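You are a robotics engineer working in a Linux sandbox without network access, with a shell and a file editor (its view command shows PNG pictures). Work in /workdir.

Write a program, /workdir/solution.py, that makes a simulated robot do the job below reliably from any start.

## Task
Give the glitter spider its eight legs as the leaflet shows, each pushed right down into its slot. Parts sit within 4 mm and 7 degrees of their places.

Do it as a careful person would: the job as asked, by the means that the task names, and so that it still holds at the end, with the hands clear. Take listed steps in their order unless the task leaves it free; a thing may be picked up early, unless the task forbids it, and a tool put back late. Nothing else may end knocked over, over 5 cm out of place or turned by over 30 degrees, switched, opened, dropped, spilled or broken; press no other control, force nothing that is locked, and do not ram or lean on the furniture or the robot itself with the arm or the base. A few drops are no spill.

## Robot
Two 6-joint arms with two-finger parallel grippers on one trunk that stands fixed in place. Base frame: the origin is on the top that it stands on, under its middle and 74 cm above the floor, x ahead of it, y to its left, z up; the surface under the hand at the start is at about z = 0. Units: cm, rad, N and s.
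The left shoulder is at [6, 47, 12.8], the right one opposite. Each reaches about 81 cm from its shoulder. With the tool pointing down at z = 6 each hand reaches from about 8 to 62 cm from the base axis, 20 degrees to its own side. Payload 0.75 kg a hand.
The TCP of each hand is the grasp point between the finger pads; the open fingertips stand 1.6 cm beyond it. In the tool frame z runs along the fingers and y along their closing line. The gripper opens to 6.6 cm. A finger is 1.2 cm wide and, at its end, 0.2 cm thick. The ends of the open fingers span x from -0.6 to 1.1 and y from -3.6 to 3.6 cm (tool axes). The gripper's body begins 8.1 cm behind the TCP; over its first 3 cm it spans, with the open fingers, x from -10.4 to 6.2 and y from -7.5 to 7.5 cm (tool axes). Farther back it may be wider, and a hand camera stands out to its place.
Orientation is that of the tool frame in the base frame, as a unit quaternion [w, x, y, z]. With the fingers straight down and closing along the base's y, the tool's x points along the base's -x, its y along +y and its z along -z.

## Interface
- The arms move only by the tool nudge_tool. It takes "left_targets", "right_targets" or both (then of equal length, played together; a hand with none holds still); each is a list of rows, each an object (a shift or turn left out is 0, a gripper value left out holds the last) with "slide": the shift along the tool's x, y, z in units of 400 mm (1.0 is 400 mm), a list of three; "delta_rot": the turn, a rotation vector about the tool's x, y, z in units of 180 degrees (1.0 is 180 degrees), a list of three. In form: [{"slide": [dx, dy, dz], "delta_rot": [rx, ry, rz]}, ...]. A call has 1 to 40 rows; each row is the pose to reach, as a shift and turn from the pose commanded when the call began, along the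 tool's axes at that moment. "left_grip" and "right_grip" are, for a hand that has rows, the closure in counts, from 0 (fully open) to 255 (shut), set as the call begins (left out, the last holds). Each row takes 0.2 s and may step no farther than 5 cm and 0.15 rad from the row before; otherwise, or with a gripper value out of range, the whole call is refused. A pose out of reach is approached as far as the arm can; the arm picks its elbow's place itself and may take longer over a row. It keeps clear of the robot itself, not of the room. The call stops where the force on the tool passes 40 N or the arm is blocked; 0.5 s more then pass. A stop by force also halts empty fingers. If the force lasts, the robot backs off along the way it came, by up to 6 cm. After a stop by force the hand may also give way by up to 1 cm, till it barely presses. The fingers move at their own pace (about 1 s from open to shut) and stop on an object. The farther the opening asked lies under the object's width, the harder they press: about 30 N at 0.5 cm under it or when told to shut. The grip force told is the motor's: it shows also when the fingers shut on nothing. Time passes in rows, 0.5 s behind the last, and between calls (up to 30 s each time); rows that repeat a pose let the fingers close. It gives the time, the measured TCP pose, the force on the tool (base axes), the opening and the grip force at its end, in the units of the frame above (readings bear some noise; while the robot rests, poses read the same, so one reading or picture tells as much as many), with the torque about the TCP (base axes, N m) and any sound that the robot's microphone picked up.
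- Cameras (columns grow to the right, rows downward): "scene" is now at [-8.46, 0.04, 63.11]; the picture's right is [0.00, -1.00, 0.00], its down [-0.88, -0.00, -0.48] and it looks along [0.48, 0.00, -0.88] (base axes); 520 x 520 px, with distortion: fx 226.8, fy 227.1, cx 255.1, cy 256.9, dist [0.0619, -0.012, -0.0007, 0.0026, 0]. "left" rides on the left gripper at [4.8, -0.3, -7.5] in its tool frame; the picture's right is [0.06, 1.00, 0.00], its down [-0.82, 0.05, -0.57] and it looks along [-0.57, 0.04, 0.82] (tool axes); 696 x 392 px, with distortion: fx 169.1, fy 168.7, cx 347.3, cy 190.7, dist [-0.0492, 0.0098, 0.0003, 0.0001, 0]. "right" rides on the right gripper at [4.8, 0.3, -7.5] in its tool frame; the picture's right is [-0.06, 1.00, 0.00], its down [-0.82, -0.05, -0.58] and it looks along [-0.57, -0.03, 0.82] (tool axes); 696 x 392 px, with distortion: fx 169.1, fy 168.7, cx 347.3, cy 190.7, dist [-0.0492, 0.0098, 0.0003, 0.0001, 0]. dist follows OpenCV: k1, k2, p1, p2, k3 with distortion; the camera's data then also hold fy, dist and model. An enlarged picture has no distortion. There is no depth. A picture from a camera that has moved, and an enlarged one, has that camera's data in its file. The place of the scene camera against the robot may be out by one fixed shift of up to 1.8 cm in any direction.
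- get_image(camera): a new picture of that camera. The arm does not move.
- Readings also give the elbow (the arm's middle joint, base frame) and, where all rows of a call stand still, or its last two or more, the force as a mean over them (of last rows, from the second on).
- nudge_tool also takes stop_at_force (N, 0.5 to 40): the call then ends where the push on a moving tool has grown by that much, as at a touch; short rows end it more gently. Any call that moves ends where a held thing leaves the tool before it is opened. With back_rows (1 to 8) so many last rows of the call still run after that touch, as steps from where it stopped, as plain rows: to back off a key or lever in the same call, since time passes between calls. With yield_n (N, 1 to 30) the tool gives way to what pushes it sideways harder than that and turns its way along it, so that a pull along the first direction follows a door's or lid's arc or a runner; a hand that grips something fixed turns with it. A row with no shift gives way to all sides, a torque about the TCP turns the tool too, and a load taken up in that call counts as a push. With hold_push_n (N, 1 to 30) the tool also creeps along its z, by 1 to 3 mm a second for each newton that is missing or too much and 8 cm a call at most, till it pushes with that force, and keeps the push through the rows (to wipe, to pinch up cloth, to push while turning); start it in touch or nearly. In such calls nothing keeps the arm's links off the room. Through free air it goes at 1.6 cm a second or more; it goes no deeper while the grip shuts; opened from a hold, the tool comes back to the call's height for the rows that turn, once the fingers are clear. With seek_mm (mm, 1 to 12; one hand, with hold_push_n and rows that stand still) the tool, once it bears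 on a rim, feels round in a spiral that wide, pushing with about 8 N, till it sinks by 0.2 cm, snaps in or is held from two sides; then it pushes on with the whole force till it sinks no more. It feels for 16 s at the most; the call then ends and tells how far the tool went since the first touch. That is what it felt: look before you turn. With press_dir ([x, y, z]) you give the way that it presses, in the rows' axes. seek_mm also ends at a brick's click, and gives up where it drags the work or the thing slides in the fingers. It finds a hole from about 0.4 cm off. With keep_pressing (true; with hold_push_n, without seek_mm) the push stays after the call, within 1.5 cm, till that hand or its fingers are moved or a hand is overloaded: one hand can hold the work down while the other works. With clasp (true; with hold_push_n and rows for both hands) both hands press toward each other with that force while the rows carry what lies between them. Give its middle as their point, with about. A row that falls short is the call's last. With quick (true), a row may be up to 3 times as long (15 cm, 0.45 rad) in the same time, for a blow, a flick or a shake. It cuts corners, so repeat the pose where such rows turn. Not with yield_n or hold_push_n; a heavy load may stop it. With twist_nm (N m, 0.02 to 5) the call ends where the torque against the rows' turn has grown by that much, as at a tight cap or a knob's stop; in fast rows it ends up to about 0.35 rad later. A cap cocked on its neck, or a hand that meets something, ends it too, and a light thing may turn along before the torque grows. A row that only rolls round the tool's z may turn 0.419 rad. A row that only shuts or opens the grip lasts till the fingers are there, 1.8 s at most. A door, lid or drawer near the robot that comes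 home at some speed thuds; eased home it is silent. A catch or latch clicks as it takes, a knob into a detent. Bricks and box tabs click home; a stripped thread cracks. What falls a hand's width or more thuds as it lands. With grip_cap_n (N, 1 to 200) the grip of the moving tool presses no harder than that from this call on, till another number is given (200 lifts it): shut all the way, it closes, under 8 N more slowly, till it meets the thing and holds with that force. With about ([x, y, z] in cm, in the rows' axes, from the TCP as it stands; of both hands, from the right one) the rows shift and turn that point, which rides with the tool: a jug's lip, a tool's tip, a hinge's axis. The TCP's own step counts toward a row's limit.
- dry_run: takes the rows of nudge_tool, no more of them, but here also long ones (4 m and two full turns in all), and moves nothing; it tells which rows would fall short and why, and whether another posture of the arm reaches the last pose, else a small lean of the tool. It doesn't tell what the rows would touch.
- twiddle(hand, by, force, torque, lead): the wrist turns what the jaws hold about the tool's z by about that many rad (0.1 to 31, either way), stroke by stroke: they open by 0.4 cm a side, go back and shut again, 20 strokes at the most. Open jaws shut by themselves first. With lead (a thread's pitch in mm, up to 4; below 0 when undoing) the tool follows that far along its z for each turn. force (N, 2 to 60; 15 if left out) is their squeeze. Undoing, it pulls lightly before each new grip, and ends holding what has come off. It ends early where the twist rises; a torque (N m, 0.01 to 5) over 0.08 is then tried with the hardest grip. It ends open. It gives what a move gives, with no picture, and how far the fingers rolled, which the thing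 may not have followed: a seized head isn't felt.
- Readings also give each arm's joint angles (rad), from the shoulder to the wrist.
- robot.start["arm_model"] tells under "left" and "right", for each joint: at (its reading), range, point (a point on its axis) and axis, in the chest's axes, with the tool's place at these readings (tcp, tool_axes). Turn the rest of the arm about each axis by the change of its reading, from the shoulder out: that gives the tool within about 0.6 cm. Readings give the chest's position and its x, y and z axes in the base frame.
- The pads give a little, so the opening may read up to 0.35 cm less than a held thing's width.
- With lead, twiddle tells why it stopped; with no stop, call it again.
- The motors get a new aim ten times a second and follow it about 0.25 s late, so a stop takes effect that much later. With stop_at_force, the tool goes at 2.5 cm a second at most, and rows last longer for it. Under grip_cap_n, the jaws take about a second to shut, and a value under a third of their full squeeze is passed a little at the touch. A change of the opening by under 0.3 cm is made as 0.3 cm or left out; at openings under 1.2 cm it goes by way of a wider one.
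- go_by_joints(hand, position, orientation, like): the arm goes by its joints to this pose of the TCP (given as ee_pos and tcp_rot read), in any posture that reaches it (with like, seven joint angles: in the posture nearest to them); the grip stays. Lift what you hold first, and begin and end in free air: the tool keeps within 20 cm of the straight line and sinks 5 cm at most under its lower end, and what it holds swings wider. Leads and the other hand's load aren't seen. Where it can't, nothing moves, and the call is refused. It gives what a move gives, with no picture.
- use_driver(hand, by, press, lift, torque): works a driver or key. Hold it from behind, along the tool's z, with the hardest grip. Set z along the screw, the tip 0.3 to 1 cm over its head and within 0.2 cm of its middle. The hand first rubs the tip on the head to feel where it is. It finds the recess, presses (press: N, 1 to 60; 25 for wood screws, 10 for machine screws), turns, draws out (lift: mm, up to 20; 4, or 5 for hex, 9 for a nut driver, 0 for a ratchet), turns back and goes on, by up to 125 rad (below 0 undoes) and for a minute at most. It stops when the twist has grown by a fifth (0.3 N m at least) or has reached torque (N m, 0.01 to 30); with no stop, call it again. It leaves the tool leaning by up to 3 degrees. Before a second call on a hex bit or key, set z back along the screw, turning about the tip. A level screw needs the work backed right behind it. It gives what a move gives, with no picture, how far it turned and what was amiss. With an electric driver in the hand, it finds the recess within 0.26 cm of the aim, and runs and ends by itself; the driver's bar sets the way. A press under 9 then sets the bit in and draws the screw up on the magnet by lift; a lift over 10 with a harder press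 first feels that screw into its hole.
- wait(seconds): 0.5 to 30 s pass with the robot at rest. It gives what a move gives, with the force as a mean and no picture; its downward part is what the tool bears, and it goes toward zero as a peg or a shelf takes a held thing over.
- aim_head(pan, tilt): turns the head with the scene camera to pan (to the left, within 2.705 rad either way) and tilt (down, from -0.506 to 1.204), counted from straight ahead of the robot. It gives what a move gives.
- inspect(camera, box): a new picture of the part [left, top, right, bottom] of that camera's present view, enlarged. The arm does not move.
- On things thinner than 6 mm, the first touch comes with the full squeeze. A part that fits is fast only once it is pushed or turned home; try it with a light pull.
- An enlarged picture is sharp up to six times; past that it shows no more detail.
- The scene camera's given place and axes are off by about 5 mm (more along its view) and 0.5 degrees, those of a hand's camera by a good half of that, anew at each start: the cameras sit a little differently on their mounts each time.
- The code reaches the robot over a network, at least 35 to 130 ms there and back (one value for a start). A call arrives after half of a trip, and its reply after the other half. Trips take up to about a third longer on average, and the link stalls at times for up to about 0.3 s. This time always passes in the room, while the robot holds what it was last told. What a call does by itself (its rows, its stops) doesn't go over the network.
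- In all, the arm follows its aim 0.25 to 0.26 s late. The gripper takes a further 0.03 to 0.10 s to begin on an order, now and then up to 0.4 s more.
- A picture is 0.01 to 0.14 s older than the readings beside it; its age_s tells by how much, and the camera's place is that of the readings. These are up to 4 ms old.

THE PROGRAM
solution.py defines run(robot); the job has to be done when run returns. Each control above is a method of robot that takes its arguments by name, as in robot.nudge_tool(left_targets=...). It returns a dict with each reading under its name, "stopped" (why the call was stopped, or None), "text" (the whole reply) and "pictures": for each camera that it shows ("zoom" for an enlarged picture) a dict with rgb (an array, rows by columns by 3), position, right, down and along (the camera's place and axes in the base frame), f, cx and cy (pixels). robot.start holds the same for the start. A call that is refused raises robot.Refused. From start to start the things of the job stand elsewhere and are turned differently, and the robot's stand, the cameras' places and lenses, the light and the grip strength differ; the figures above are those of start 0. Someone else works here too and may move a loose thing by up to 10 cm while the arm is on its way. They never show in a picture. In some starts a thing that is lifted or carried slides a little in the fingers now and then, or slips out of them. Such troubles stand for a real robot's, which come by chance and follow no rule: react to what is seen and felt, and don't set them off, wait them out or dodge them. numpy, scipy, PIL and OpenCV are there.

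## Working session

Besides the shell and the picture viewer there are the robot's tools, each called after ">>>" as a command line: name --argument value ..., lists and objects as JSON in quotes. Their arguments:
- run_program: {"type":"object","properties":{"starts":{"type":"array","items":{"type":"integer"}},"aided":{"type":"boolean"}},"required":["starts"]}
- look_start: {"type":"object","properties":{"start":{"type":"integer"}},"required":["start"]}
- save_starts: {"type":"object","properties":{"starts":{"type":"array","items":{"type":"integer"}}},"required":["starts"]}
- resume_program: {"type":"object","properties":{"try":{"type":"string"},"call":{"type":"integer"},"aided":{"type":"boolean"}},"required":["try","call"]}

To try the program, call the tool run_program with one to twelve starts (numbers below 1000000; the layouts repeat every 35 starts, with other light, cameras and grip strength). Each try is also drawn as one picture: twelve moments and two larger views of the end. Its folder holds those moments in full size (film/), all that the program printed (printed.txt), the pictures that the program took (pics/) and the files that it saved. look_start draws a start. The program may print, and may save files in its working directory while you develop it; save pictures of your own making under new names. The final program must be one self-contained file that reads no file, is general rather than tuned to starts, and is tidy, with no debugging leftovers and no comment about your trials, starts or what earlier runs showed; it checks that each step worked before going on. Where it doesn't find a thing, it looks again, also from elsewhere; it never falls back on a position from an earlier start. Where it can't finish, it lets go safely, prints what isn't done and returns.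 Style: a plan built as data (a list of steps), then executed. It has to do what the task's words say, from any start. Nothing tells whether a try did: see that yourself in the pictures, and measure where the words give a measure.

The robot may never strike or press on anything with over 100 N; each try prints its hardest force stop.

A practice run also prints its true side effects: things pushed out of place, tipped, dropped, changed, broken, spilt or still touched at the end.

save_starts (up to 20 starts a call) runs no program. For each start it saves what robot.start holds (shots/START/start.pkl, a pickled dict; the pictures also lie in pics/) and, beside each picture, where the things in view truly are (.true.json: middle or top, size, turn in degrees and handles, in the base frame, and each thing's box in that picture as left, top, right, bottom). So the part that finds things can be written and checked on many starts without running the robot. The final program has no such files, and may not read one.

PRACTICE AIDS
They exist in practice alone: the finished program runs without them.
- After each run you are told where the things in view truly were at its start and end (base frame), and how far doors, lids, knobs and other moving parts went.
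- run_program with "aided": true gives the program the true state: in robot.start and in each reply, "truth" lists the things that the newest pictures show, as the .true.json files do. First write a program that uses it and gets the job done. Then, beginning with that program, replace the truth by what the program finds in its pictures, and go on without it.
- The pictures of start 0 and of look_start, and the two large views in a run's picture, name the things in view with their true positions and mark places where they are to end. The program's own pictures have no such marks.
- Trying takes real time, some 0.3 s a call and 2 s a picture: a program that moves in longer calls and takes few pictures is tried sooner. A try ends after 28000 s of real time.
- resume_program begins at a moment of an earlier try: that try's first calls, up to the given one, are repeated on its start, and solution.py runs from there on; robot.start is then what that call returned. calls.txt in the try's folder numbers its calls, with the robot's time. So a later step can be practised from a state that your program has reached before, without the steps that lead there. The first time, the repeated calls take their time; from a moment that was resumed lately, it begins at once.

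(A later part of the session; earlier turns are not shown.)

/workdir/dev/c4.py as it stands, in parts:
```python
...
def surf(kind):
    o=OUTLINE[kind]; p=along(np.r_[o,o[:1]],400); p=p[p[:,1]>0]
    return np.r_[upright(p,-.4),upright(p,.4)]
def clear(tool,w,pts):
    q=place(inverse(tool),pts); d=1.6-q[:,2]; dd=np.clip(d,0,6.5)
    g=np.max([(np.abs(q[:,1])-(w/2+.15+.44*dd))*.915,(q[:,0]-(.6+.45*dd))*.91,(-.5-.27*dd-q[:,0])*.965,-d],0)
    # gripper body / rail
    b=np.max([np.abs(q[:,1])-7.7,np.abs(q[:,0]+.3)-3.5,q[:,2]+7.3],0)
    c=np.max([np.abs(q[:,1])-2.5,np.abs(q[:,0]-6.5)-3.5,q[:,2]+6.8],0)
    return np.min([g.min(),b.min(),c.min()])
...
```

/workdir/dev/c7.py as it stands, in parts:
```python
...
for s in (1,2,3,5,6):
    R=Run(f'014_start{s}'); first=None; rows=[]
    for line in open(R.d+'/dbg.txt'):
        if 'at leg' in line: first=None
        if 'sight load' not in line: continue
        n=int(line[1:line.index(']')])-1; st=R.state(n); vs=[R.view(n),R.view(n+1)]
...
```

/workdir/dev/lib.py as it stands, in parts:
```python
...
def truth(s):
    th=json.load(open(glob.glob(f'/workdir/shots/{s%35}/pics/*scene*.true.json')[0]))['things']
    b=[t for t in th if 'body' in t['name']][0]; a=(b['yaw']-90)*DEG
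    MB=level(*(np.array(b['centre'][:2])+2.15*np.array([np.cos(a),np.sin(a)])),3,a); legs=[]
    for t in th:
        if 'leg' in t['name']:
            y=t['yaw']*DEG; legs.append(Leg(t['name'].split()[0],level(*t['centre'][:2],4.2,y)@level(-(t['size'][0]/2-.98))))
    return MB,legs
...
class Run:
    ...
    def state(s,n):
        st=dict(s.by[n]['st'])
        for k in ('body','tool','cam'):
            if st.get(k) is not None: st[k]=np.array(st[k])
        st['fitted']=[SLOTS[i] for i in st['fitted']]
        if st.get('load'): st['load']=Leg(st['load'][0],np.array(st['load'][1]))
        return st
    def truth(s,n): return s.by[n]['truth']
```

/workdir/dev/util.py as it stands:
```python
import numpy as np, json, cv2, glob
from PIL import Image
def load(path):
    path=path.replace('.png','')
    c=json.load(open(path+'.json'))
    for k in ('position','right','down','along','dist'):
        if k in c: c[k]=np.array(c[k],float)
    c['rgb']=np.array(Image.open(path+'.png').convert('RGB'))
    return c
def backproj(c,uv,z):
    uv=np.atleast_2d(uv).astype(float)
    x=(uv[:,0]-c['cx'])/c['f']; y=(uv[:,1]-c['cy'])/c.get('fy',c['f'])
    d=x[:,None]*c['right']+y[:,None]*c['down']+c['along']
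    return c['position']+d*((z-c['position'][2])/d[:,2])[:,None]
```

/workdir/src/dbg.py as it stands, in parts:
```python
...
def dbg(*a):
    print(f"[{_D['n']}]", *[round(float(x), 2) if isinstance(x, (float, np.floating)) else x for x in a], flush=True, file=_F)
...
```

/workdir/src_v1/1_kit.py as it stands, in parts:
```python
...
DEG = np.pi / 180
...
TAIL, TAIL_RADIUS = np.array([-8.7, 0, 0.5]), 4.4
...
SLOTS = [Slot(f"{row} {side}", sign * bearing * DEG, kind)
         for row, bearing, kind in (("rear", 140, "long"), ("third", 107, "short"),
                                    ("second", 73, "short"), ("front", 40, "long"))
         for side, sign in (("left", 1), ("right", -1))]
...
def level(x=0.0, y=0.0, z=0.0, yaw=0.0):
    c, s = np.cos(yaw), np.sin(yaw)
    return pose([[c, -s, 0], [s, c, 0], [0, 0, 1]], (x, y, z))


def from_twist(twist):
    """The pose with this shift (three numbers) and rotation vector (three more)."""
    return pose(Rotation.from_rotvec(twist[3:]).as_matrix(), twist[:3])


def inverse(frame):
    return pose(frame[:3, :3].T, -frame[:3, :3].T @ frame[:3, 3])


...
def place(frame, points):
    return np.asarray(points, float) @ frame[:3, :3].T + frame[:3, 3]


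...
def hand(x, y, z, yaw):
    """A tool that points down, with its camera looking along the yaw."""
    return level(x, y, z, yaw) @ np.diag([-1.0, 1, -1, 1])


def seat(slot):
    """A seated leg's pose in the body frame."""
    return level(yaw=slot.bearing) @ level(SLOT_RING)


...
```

```bash
cd /workdir/dev; python3 - <<'E'
from lib import *
for s in (1,2,3,5,6):
    R=Run(f'014_start{s}'); out=[]
    for line in open(R.d+'/dbg.txt'):
        if 'at leg' in line: out.append('|')
        if 'sight load' not in line: continue
        n=int(line[1:line.index(']')])-1; st=R.state(n); T=st['tool']; c=place(T@inverse(hand(1,0,3.3,0)),(4.5,0,2))
        ts=sorted([t for t in R.truth(n) if 'leg' in t['name']],key=lambda t:np.linalg.norm(np.array(t['centre'])-c))
        out.append(f"{n}:{np.degrees(np.arcsin(T[2,0])):.0f}/{ts[0].get('tilt',0)}")
    print(s,' '.join(out))
E
grep -n "" ../runs/014_start6/dbg.txt | sed -n '/\[226\]/,/\[250\]/p' | cut -c1-140
```

```text
1 | 103:0/1 109:-2/1 | 154:-0/0 160:-2/2 | 210:-1/0 217:-10/9 | 266:-0/1 272:-1/1 | 314:-0/1 351:-6/5 | 400:-1/0 406:-1/1 | 450:0/1 456:3/4
2 | 91:0/1 97:-2/2 | 139:1/1 145:-1/1 | 191:-0/0 197:-2/2 246:-19/60 304:7/75
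3 | 85:0/1 91:-2/2 | 141:-0/3 147:-4/0 | 192:-0/1 198:-1/1 | 246:-0/4 273:-3/8 | 317:-0/1 323:-2/1 | 367:-0/0 373:-7/6 | 415:1/1 431:-1/4 | 474:0/1
5 | 96:-0/1 102:-1/0 | 148:0/1 154:-1/2 | 200:0/1 206:-2/2 | 281:-0/0 287:-2/1 318:-12/0
6 | 84:0/0 90:-5/5 | 137:-0/0 143:-3/2 | 186:-0/1 193:-2/1 | 237:0/1 248:1/2 278:-13/2 | 326:0/1 332:-1/1 | 379:-0/1 423:-5/4
132:[226] sight leg 2.5 75 0.62 [-4.6  1.8  0.  -0.2 -0.3  0.5]
133:[228] sight leg 0.5 80 0.93 [-0.4  0.3  0.  -0.   0.   0. ]
134:[230] sight leg 0.3 79 1.0 [ 0.   0.3  0.5 -0.   0.   0. ]
135:[231] at leg [ 0.2  0.5  0.9 -0.2  0.1  0.1]
136:[238] sight load 0.56 70 0.4 [ 4.6 -0.2  8.1 -0.6  5.7  0.1] [ 5.2 -0.1  9.3 -0.7  5.5 -0.1]
137:[238] SETBACK the right hand does not see the leg in its fingers
138:[243] scene body 0.87 152 0.85
139:[243] survey [22.2  3.1 18. ] true [22.3  3.1] 18 shift [-0.8 -0.3 -0.8] l(39,25,92) s(21,24,92) l(32,-20,-81) s(38,-19,-81) t=475
140:[243] ease 3.04
141:[245] sight body 3 183 0.8 [-0.5  1.2 -0.9  0.6  0.3 -0.1]
142:[247] sight body 1 165 0.8 [ 0.4  0.5  1.  -0.4 -0.   0.1]
143:[249] sight load 0.82 100 0.62 [ 3.2 -0.1 12.9 -0.6 12.3  0.2] [ 3.9 -0.  14.  -0.7 12.  -0. ]
144:[252] sight body 0.2 131 0.78 [ 0.6  0.8  0.9 -0.1  0.3 -0.1]
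145:[252]   hover [-1.8  0.6 36.3  0.4  0.9 -0. ]
146:[253]   hover [-0.7  0.4 32.1  0.5  1.  -0. ]
147:[254]   hover [-3.1  0.3 31.3  0.7  1.6  0.2]
148:[255]   hover [ 0.1 -0.5 23.8  0.3  0.3  0. ]
149:[255]   enter [ 0.1 -0.5 23.8  0.3  0.3  0. ] 0.0
150:[256]   enter [ 0.4 -0.4 22.8  0.3  0.1  0. ] 2.3
151:[257]   enter [ 0.3 -0.2 21.9  0.3  0.3 -0. ] 4.8
152:[258]   enter [ 0.7 -0.1 20.9  0.3  0.3 -0. ] 7.5
153:[259]   enter [ 1.5 -0.1 19.6  0.1 -0.4 -0.1] 1.0
154:[260]   enter [ 1.7 -0.1 18.9  0.  -0.8 -0.1] 4.3
155:[261]   enter [ 1.7  1.  17.6  0.1 -0.9 -0.2] 6.2
156:[262]   enter [ 2.1  1.3 17.   0.  -1.1 -0.2] 0.9
157:[263]   enter [ 2.2  1.3 16.4  0.  -1.1 -0.3] 5.1
158:[264]   enter [ 2.8  1.3 13.3 -0.  -1.7 -0.5] 6.3
159:[265]   down [ 2.   1.1 11.5 -0.  -1.5 -0.4] [-3.1 -9.7 13.5]
160:[266]   down [ 0.8  1.1  9.8 -0.  -1.2 -0.5] [-2.8 -8.6 19.2]
161:[267]   down [-0.7  1.2  7.9  0.1 -1.  -0.4] [-2.4 -9.7 21.8]
162:[268]   down [-1.1  1.   7.6  0.1 -0.4 -0.3] [-2.2 -9.6 29.1]
163:[269]   down [-1.2  1.1  7.4  0.2 -0.3 -0.3] [ -2.9 -12.1  34.5]
164:[270]   up [-1.3  1.1  7.4  0.1 -0.4 -0.3] [ -3.4 -15.6  21.6]
165:[271]   up [-1.1  1.   7.6 -0.1 -0.8 -0.4] [ -1.9 -10.6  10. ]
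166:[272]   up [-0.9  0.8  7.4 -0.2 -1.2 -0.4] [ -1.6 -10.5   6.4]
167:[275] sight body 3 156 0.74 [-0.  -1.6 -0.7  0.3 -0.3 -0.8]
168:[277] sight body 1 151 0.8 [0.1 0.4 0.5 0.  0.1 0. ]
169:[279] sight load 0.87 151 0.89 [ 0.   0.1 -6.1  0.3 -1.1 -0.2] [ 2.6 -0.   8.  -0.4 10.9 -0.2]
170:[282] sight body 0.2 133 0.78 [ 0.4  0.2 -0.1 -0.2  0.3 -0.1]
171:[282]   hover [ 0.8 -0.2 38.8  0.3  0.3  0.3]
172:[283]   hover [ 0.3 -0.1 35.7  0.4  0.5  0.3]
173:[284]   hover [ 0.1  0.  32.4  0.4  0.7  0.2]
174:[285]   hover [ 0.8 -0.2 28.   0.5  0.8  0.1]
175:[286]   hover [ 0.9  0.2 25.9  0.5  0.8  0.1]
176:[286]   enter [ 0.9  0.2 25.9  0.5  0.8  0.1] 0.0
177:[287]   enter [-0.5  0.6 25.3  0.6  1.2  0.1] 0.8
178:[288]   enter [-1.2  1.2 23.1  0.8  1.5  0.1] 1.0
179:[289]   enter [-0.3  0.9 19.3  0.7  1.4  0. ] 1.0
180:[290]   enter [-0.4  0.2 16.4  0.5  1.6 -0.2] 0.7
181:[291]   enter [-0.4  0.2 13.9  0.6  1.7 -0.1] 0.8
182:[292]   down [-0.4  0.  10.3  0.6  1.8 -0.1] [-1.   1.4  2.5]
183:[293]   down [-0.9  0.3  4.1  0.6  2.  -0.1] [0.9 3.2 4.3]
184:[294]   down [-0.9  0.4  2.2  0.6  2.2 -0.2] [-0.3  1.1  5. ]
185:[295]   down [-1.4  0.6  1.1  0.7  2.2 -0.2] [-1.5  1.7 15.1]
186:[296]   down [-1.8  0.7  1.1  0.9  2.6 -0.1] [-2.  -2.4 20.1]
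187:[297]   up [-1.6  0.6  1.1  0.7  2.4 -0.2] [-0.5 -2.5  6.4]
188:[298]   up [-0.4  0.2  1.2  0.6  2.2 -0.2] [-1.7 -2.   1. ]
189:[303] sight body 1 125 0.78 [-0.8 -2.2 -0.4 -0.2 -0.4 -1.4]
190:[304] seat third right 112 0.9 [ 0.   0.1  1.  -0.4  0.1 -0.8]
191:[304] == add_leg Slot(name='second left', bearing=1.2740903539558606, kind='short')
192:[310] scene body 0.93 125 0.85
193:[310] survey [22.3  2.8 15.8] true [22.4  2.8] 16 shift [-0.8 -0.3 -0.8] l(39,25,92) l(32,-20,-81) s(21,24,92) s(38,-19,-81) t=590
194:[310] ease 3.43
195:[314] sight leg 2.5 79 0.66 [-4.2  1.4 -0.   0.1 -0.  -0.4]
196:[316] sight leg 0.5 63 0.8 [-3.4  0.3 -0.5 -0.   0.  -0. ]
197:[318] sight leg 0.3 65 0.76 [ 0.7  0.4 -0.1 -0.  -0.  -0.2]
198:[320] at leg [ 0.8  1.4  0.3 -0.1 -0.1  0.1]
199:[327] sight load 0.91 173 0.89 [ 1.7  0.7  2.1 -0.6  1.9 -0.5] [ 2.4 -0.4  2.8 -0.8  1.8 -0.3]
200:[329] sight body 3 164 0.86 [ 0.2 -1.9 -0.5  0.5  0.8 -0.1]
201:[331] sight body 1 141 0.82 [-0.5 -0.2  1.  -0.2  0.3  0. ]
202:[333] sight load 0.97 172 0.91 [ 0.   0.  -0.2 -0.1  0.1 -0.1] [ 2.4 -0.4  2.6 -0.8  1.9 -0.4]
203:[336] sight body 0.2 126 0.76 [-0.3 -0.   0.6  0.1 -0.1 -0. ]
204:[336]   hover [-1.  -0.2 37.7  0.   0.  -0. ]
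205:[337]   hover [ 0.1 -1.2 32.3  0.   0.  -0. ]
206:[338]   hover [ 0.6 -1.1 27.2  0.   0.  -0. ]
207:[339]   hover [ 0.9 -0.9 23.6  0.1 -0.1 -0. ]
208:[339]   enter [ 0.9 -0.9 23.6  0.1 -0.1 -0. ] 0.0
209:[340]   enter [ 0.2 -1.1 20.4  0.1  0.1 -0. ] -0.2
210:[341]   enter [-0.5 -0.1 17.3  0.1  0.3 -0. ] -0.1
211:[342]   enter [-0.5 -0.2 14.3  0.1  0.1 -0. ] 0.0
212:[343]   down [-0.7  0.2  8.4  0.2  0.4 -0. ] [0.5 0.1 0.8]
213:[344]   down [-0.8  0.   1.3  0.2  0.2 -0. ] [ 0.2 -1.3  2. ]
214:[345]   down [-1.  -0.   0.7  0.1  0.3 -0. ] [-1.1  1.6 11.1]
215:[346]   down [-1.2 -0.1 -0.4  0.1  0.6 -0. ] [-1.4  4.4 15.7]
216:[347]   down [-3.3 -0.1 -4.9 -0.2  1.1 -0. ] [-1.   2.4 17.6]
217:[348]   up [-2.5  0.1 -5.1 -0.1  0.9 -0. ] [-0.8 -0.7  2.6]
218:[353] sight body 1 123 0.81 [-0.1  3.7 -0.8  0.3 -0.2  2.4]
219:[354] seat second left 93 0.75 [-0.   0.5  1.6  0.2 -0.1 -0.6]
220:[354] == add_leg Slot(name='second right', bearing=-1.2740903539558606, kind='short')
221:[360] scene body 0.96 89 0.79
222:[360] survey [22.1  3.2 18.3] true [22.2  3.2] 18 shift [-0.8 -0.3 -0.8] l(39,25,91) l(32,-20,-81) s(38,-19,-81) t=676
223:[360] ease 3.0
224:[364] sight leg 2.5 90 0.73 [-7.6 -1.3 -0.2 -0.6 -0.1  0.4]
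225:[366] sight leg 0.5 101 0.75 [-2.9  0.6  0.3  0.3  0.   0.5]
226:[368] sight leg 0.3 75 0.95 [ 2.8  0.   1.2  0.  -0.   0.1]
227:[373] at leg [-1.5 -0.9  2.5  0.4 -0.4  0.1]
228:[380] sight load 0.72 120 0.49 [-0.9 -0.2  4.   0.1  4.   0.5] [-2.3  0.2  5.8  0.4  4.3  0.5]
229:[382] sight body 3 118 0.76 [0.3 1.9 0.  0.8 0.1 0. ]
230:[384] sight body 1 12 0.09 [11.6  8.1 -1.3 -0.6  0.2  4.1]
231:[384] SETBACK the right hand does not see the body where it was
232:[390] scene body 0.96 89 0.79
233:[390] survey [22.1  3.2 18.3] true [22.2  3.2] 18 shift [-0.8 -0.3 -0.8] l(39,25,91) l(32,-20,-81) t=732
234:[398] scene body 0.95 94 0.8
235:[398] survey [22.1  3.2 18.3] true [22.2  3.2] 18 shift [-0.8 -0.3 -0.8] l(39,25,91) l(32,-20,-81) t=751
236:[398] SETBACK no short leg is to be seen
237:[404] scene body 0.95 94 0.8
238:[404] survey [22.1  3.2 18.3] true [22.2  3.2] 18 shift [-0.8 -0.3 -0.8] l(39,25,91) l(32,-20,-81) t=770
239:[412] scene body 0.95 95 0.81
240:[412] survey [22.1  3.2 18.3] true [22.2  3.2] 18 shift [-0.8 -0.3 -0.8] l(39,25,91) l(32,-20,-80) t=790
241:[412] SETBACK no short leg is to be seen
242:[412] == add_leg Slot(name='front left', bearing=0.6981317007977318, kind='long')
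243:[418] scene body 0.96 94 0.8
244:[418] survey [22.1  3.2 18.3] true [22.2  3.2] 18 shift [-0.8 -0.3 -0.8] l(39,25,91) l(32,-20,-81) t=807
245:[418] ease 3.0
246:[420] sight body 3 127 0.86 [ 0.4  1.6 -0.5  0.4  0.8 -0. ]
247:[422] sight body 1 108 0.77 [-0.9  1.   1.2  0.2  0.4  0. ]
248:[424] sight load 0.81 114 0.51 [ 2.5  0.2  7.9  0.2  4.6 -0.1] [ 0.8  0.4 13.5  0.6  8.9  0.5]
249:[427] sight body 0.2 73 0.68 [ 0.1  0.1 -0.1 -0.3 -0.4  0.1]
250:[427]   hover [-0.8  0.4 24.4  0.5 -0.3 -0.3]
251:[427]   enter [-0.8  0.4 24.4  0.5 -0.3 -0.3] 0.0
252:[428]   enter [-0.8  0.4 24.   0.6 -0.4 -0.2] 0.4
253:[429]   enter [-0.5  0.6 23.3  0.5 -0.5 -0.2] 2.8
254:[430]   enter [ 0.5  0.5 21.4  0.5 -0.9 -0.1] 4.5
255:[431]   enter [ 1.1  0.5 20.2  0.6 -1.1 -0.1] 2.3
256:[432]   enter [ 1.5  0.7 19.3  0.6 -1.2 -0.1] 3.9
257:[433]   enter [ 2.6  0.7 15.6  0.7 -1.7 -0.1] 4.5
258:[434]   enter [ 2.9  0.4 13.3  0.7 -2.1 -0.1] 5.9
259:[435]   down [ 3.5  0.2 10.8  0.9 -2.5  0. ] [3.5 9.7 7.6]
260:[436]   down [ 4.8  0.6  9.7  0.9 -2.9  0. ] [0.8 4.7 9.4]
261:[437]   down [ 5.3  0.7  9.4  1.2 -3.4 -0.1] [ 1.1  3.9 13.6]
262:[438]   down [ 5.6  0.5  8.9  1.2 -3.6  0. ] [ 0.2  0.8 16.7]
263:[439]   down [ 6.9  0.6  6.6  1.3 -3.9 -0.1] [-0.3 -1.5 19.6]
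264:[440]   down [ 7.2  0.7  6.4  1.4 -4.2 -0.1] [-2.3 -3.4 24.1]
265:[441]   down [ 7.6  0.8  6.4  1.5 -4.7  0.1] [-3.2 -6.3 30.9]
266:[442]   up [ 7.5  0.8  6.3  1.4 -4.5  0.1] [-0.5 -1.9 17.7]
267:[443]   up [ 6.4  0.4  6.3  1.1 -3.7 -0.1] [0.3 2.  9.2]
268:[444]   up [ 4.5 -0.5  6.2  0.9 -3.2 -0.1] [1.6 2.4 4.8]
269:[445]   up [ 3.4 -1.3  6.3  0.9 -2.8 -0.1] [1.  2.3 3.7]
270:[446]   up [ 2.5 -1.9  6.4  0.8 -2.4 -0.2] [ 1.8 -0.3  2.4]
271:[449] sight body 3 5 0.04 [ 7.7 -2.2  1.8 -0.3 -0.9 -4. ]
272:[449] SETBACK the right hand does not see the body where it was
273:[461] SETBACK the body is not to be seen
274:[473] SETBACK the body is not to be seen
275:[473] == add_leg Slot(name='front right', bearing=-0.6981317007977318, kind='long')
276:[485] SETBACK the body is not to be seen
277:[497] SETBACK the body is not to be seen
278:[509] SETBACK the body is not to be seen
279:[509] == check
280:[521] SETBACK the body is not to be seen
281:[522] TEXT heard: thud
282:[527] scene body 0.74 126 0.83
283:[527] survey [ 16.  -12.1  63.7] true [ 16.2 -12.1] 64 shift [-0.8 -0.3 -0.8] l(39,25,91) l(32,-20,-81) t=1061
284:[528] seat rear left 158 0.88 [-0.  -0.   0.9  0.   0.4  0.7]
285:[528] seat rear right 161 0.82 [ 0.  -0.1  5.   2.2 -3.3 -0.4]
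286:[528] seat third left 100 0.69 [ 0.   0.   0.7 -0.1 -0.3 -0.8]
287:[528] seat third right 0 0.0 [0. 0. 0. 0. 0. 0.]
288:[528] seat second left 0 0.0 [0. 0. 0. 0. 0. 0.]
```

```bash
cd /workdir
cd dev; python3 - <<'E'
from c4 import *
for i,holds in ((2,[(1.6,5.3),(1.5,5.1),(1.8,5.3)]),(4,[(1.05,4.4),(1.2,4.5),(1.3,4.7)]),(6,[(.95,4.5),(1.1,4.6)])):
    pts=np.concatenate([place(inverse(seat(SLOTS[i]))@seat(o),surf(o.kind)) for o in SLOTS[:i+2] if o!=SLOTS[i]])
    print(SLOTS[i].name,[(h,[round(float(clear(level(h[0],0,h[1]-1.6)@from_twist((0,0,0,0,-p*DEG,0))@hand(0,0,1.6,0),.8,pts)),2) for p in (0,10,20,30,45)]) for h in holds])
# abdomen vs rear finger
u=np.random.randn(5000,3); u/=np.linalg.norm(u,axis=1)[:,None]; pts=place(inverse(seat(SLOTS[0])),TAIL+u*[4.4,4.4,3.3])
print([clear(hand(x,0,z,0),.8,pts).round(2) for x,z in ((.8,3.9),(.95,4.5))])
E
```

```text
third left [((1.6, 5.3), [0.47, 0.4, 0.34, 0.31, -0.33]), ((1.5, 5.1), [0.39, 0.33, 0.28, 0.26, -0.39]), ((1.8, 5.3), [0.47, 0.39, 0.32, 0.27, -0.45])]
second left [((1.05, 4.4), [0.56, 0.51, 0.47, -0.37, -2.1]), ((1.2, 4.5), [0.6, 0.54, 0.49, -0.36, -2.1]), ((1.3, 4.7), [0.68, 0.61, 0.55, -0.24, -2.1])]
front left [((0.95, 4.5), [0.55, 0.51, -0.88, -2.1, -2.1]), ((1.1, 4.6), [0.59, 0.54, -0.78, -2.1, -2.1])]
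[np.float64(0.96), np.float64(1.12)]
```

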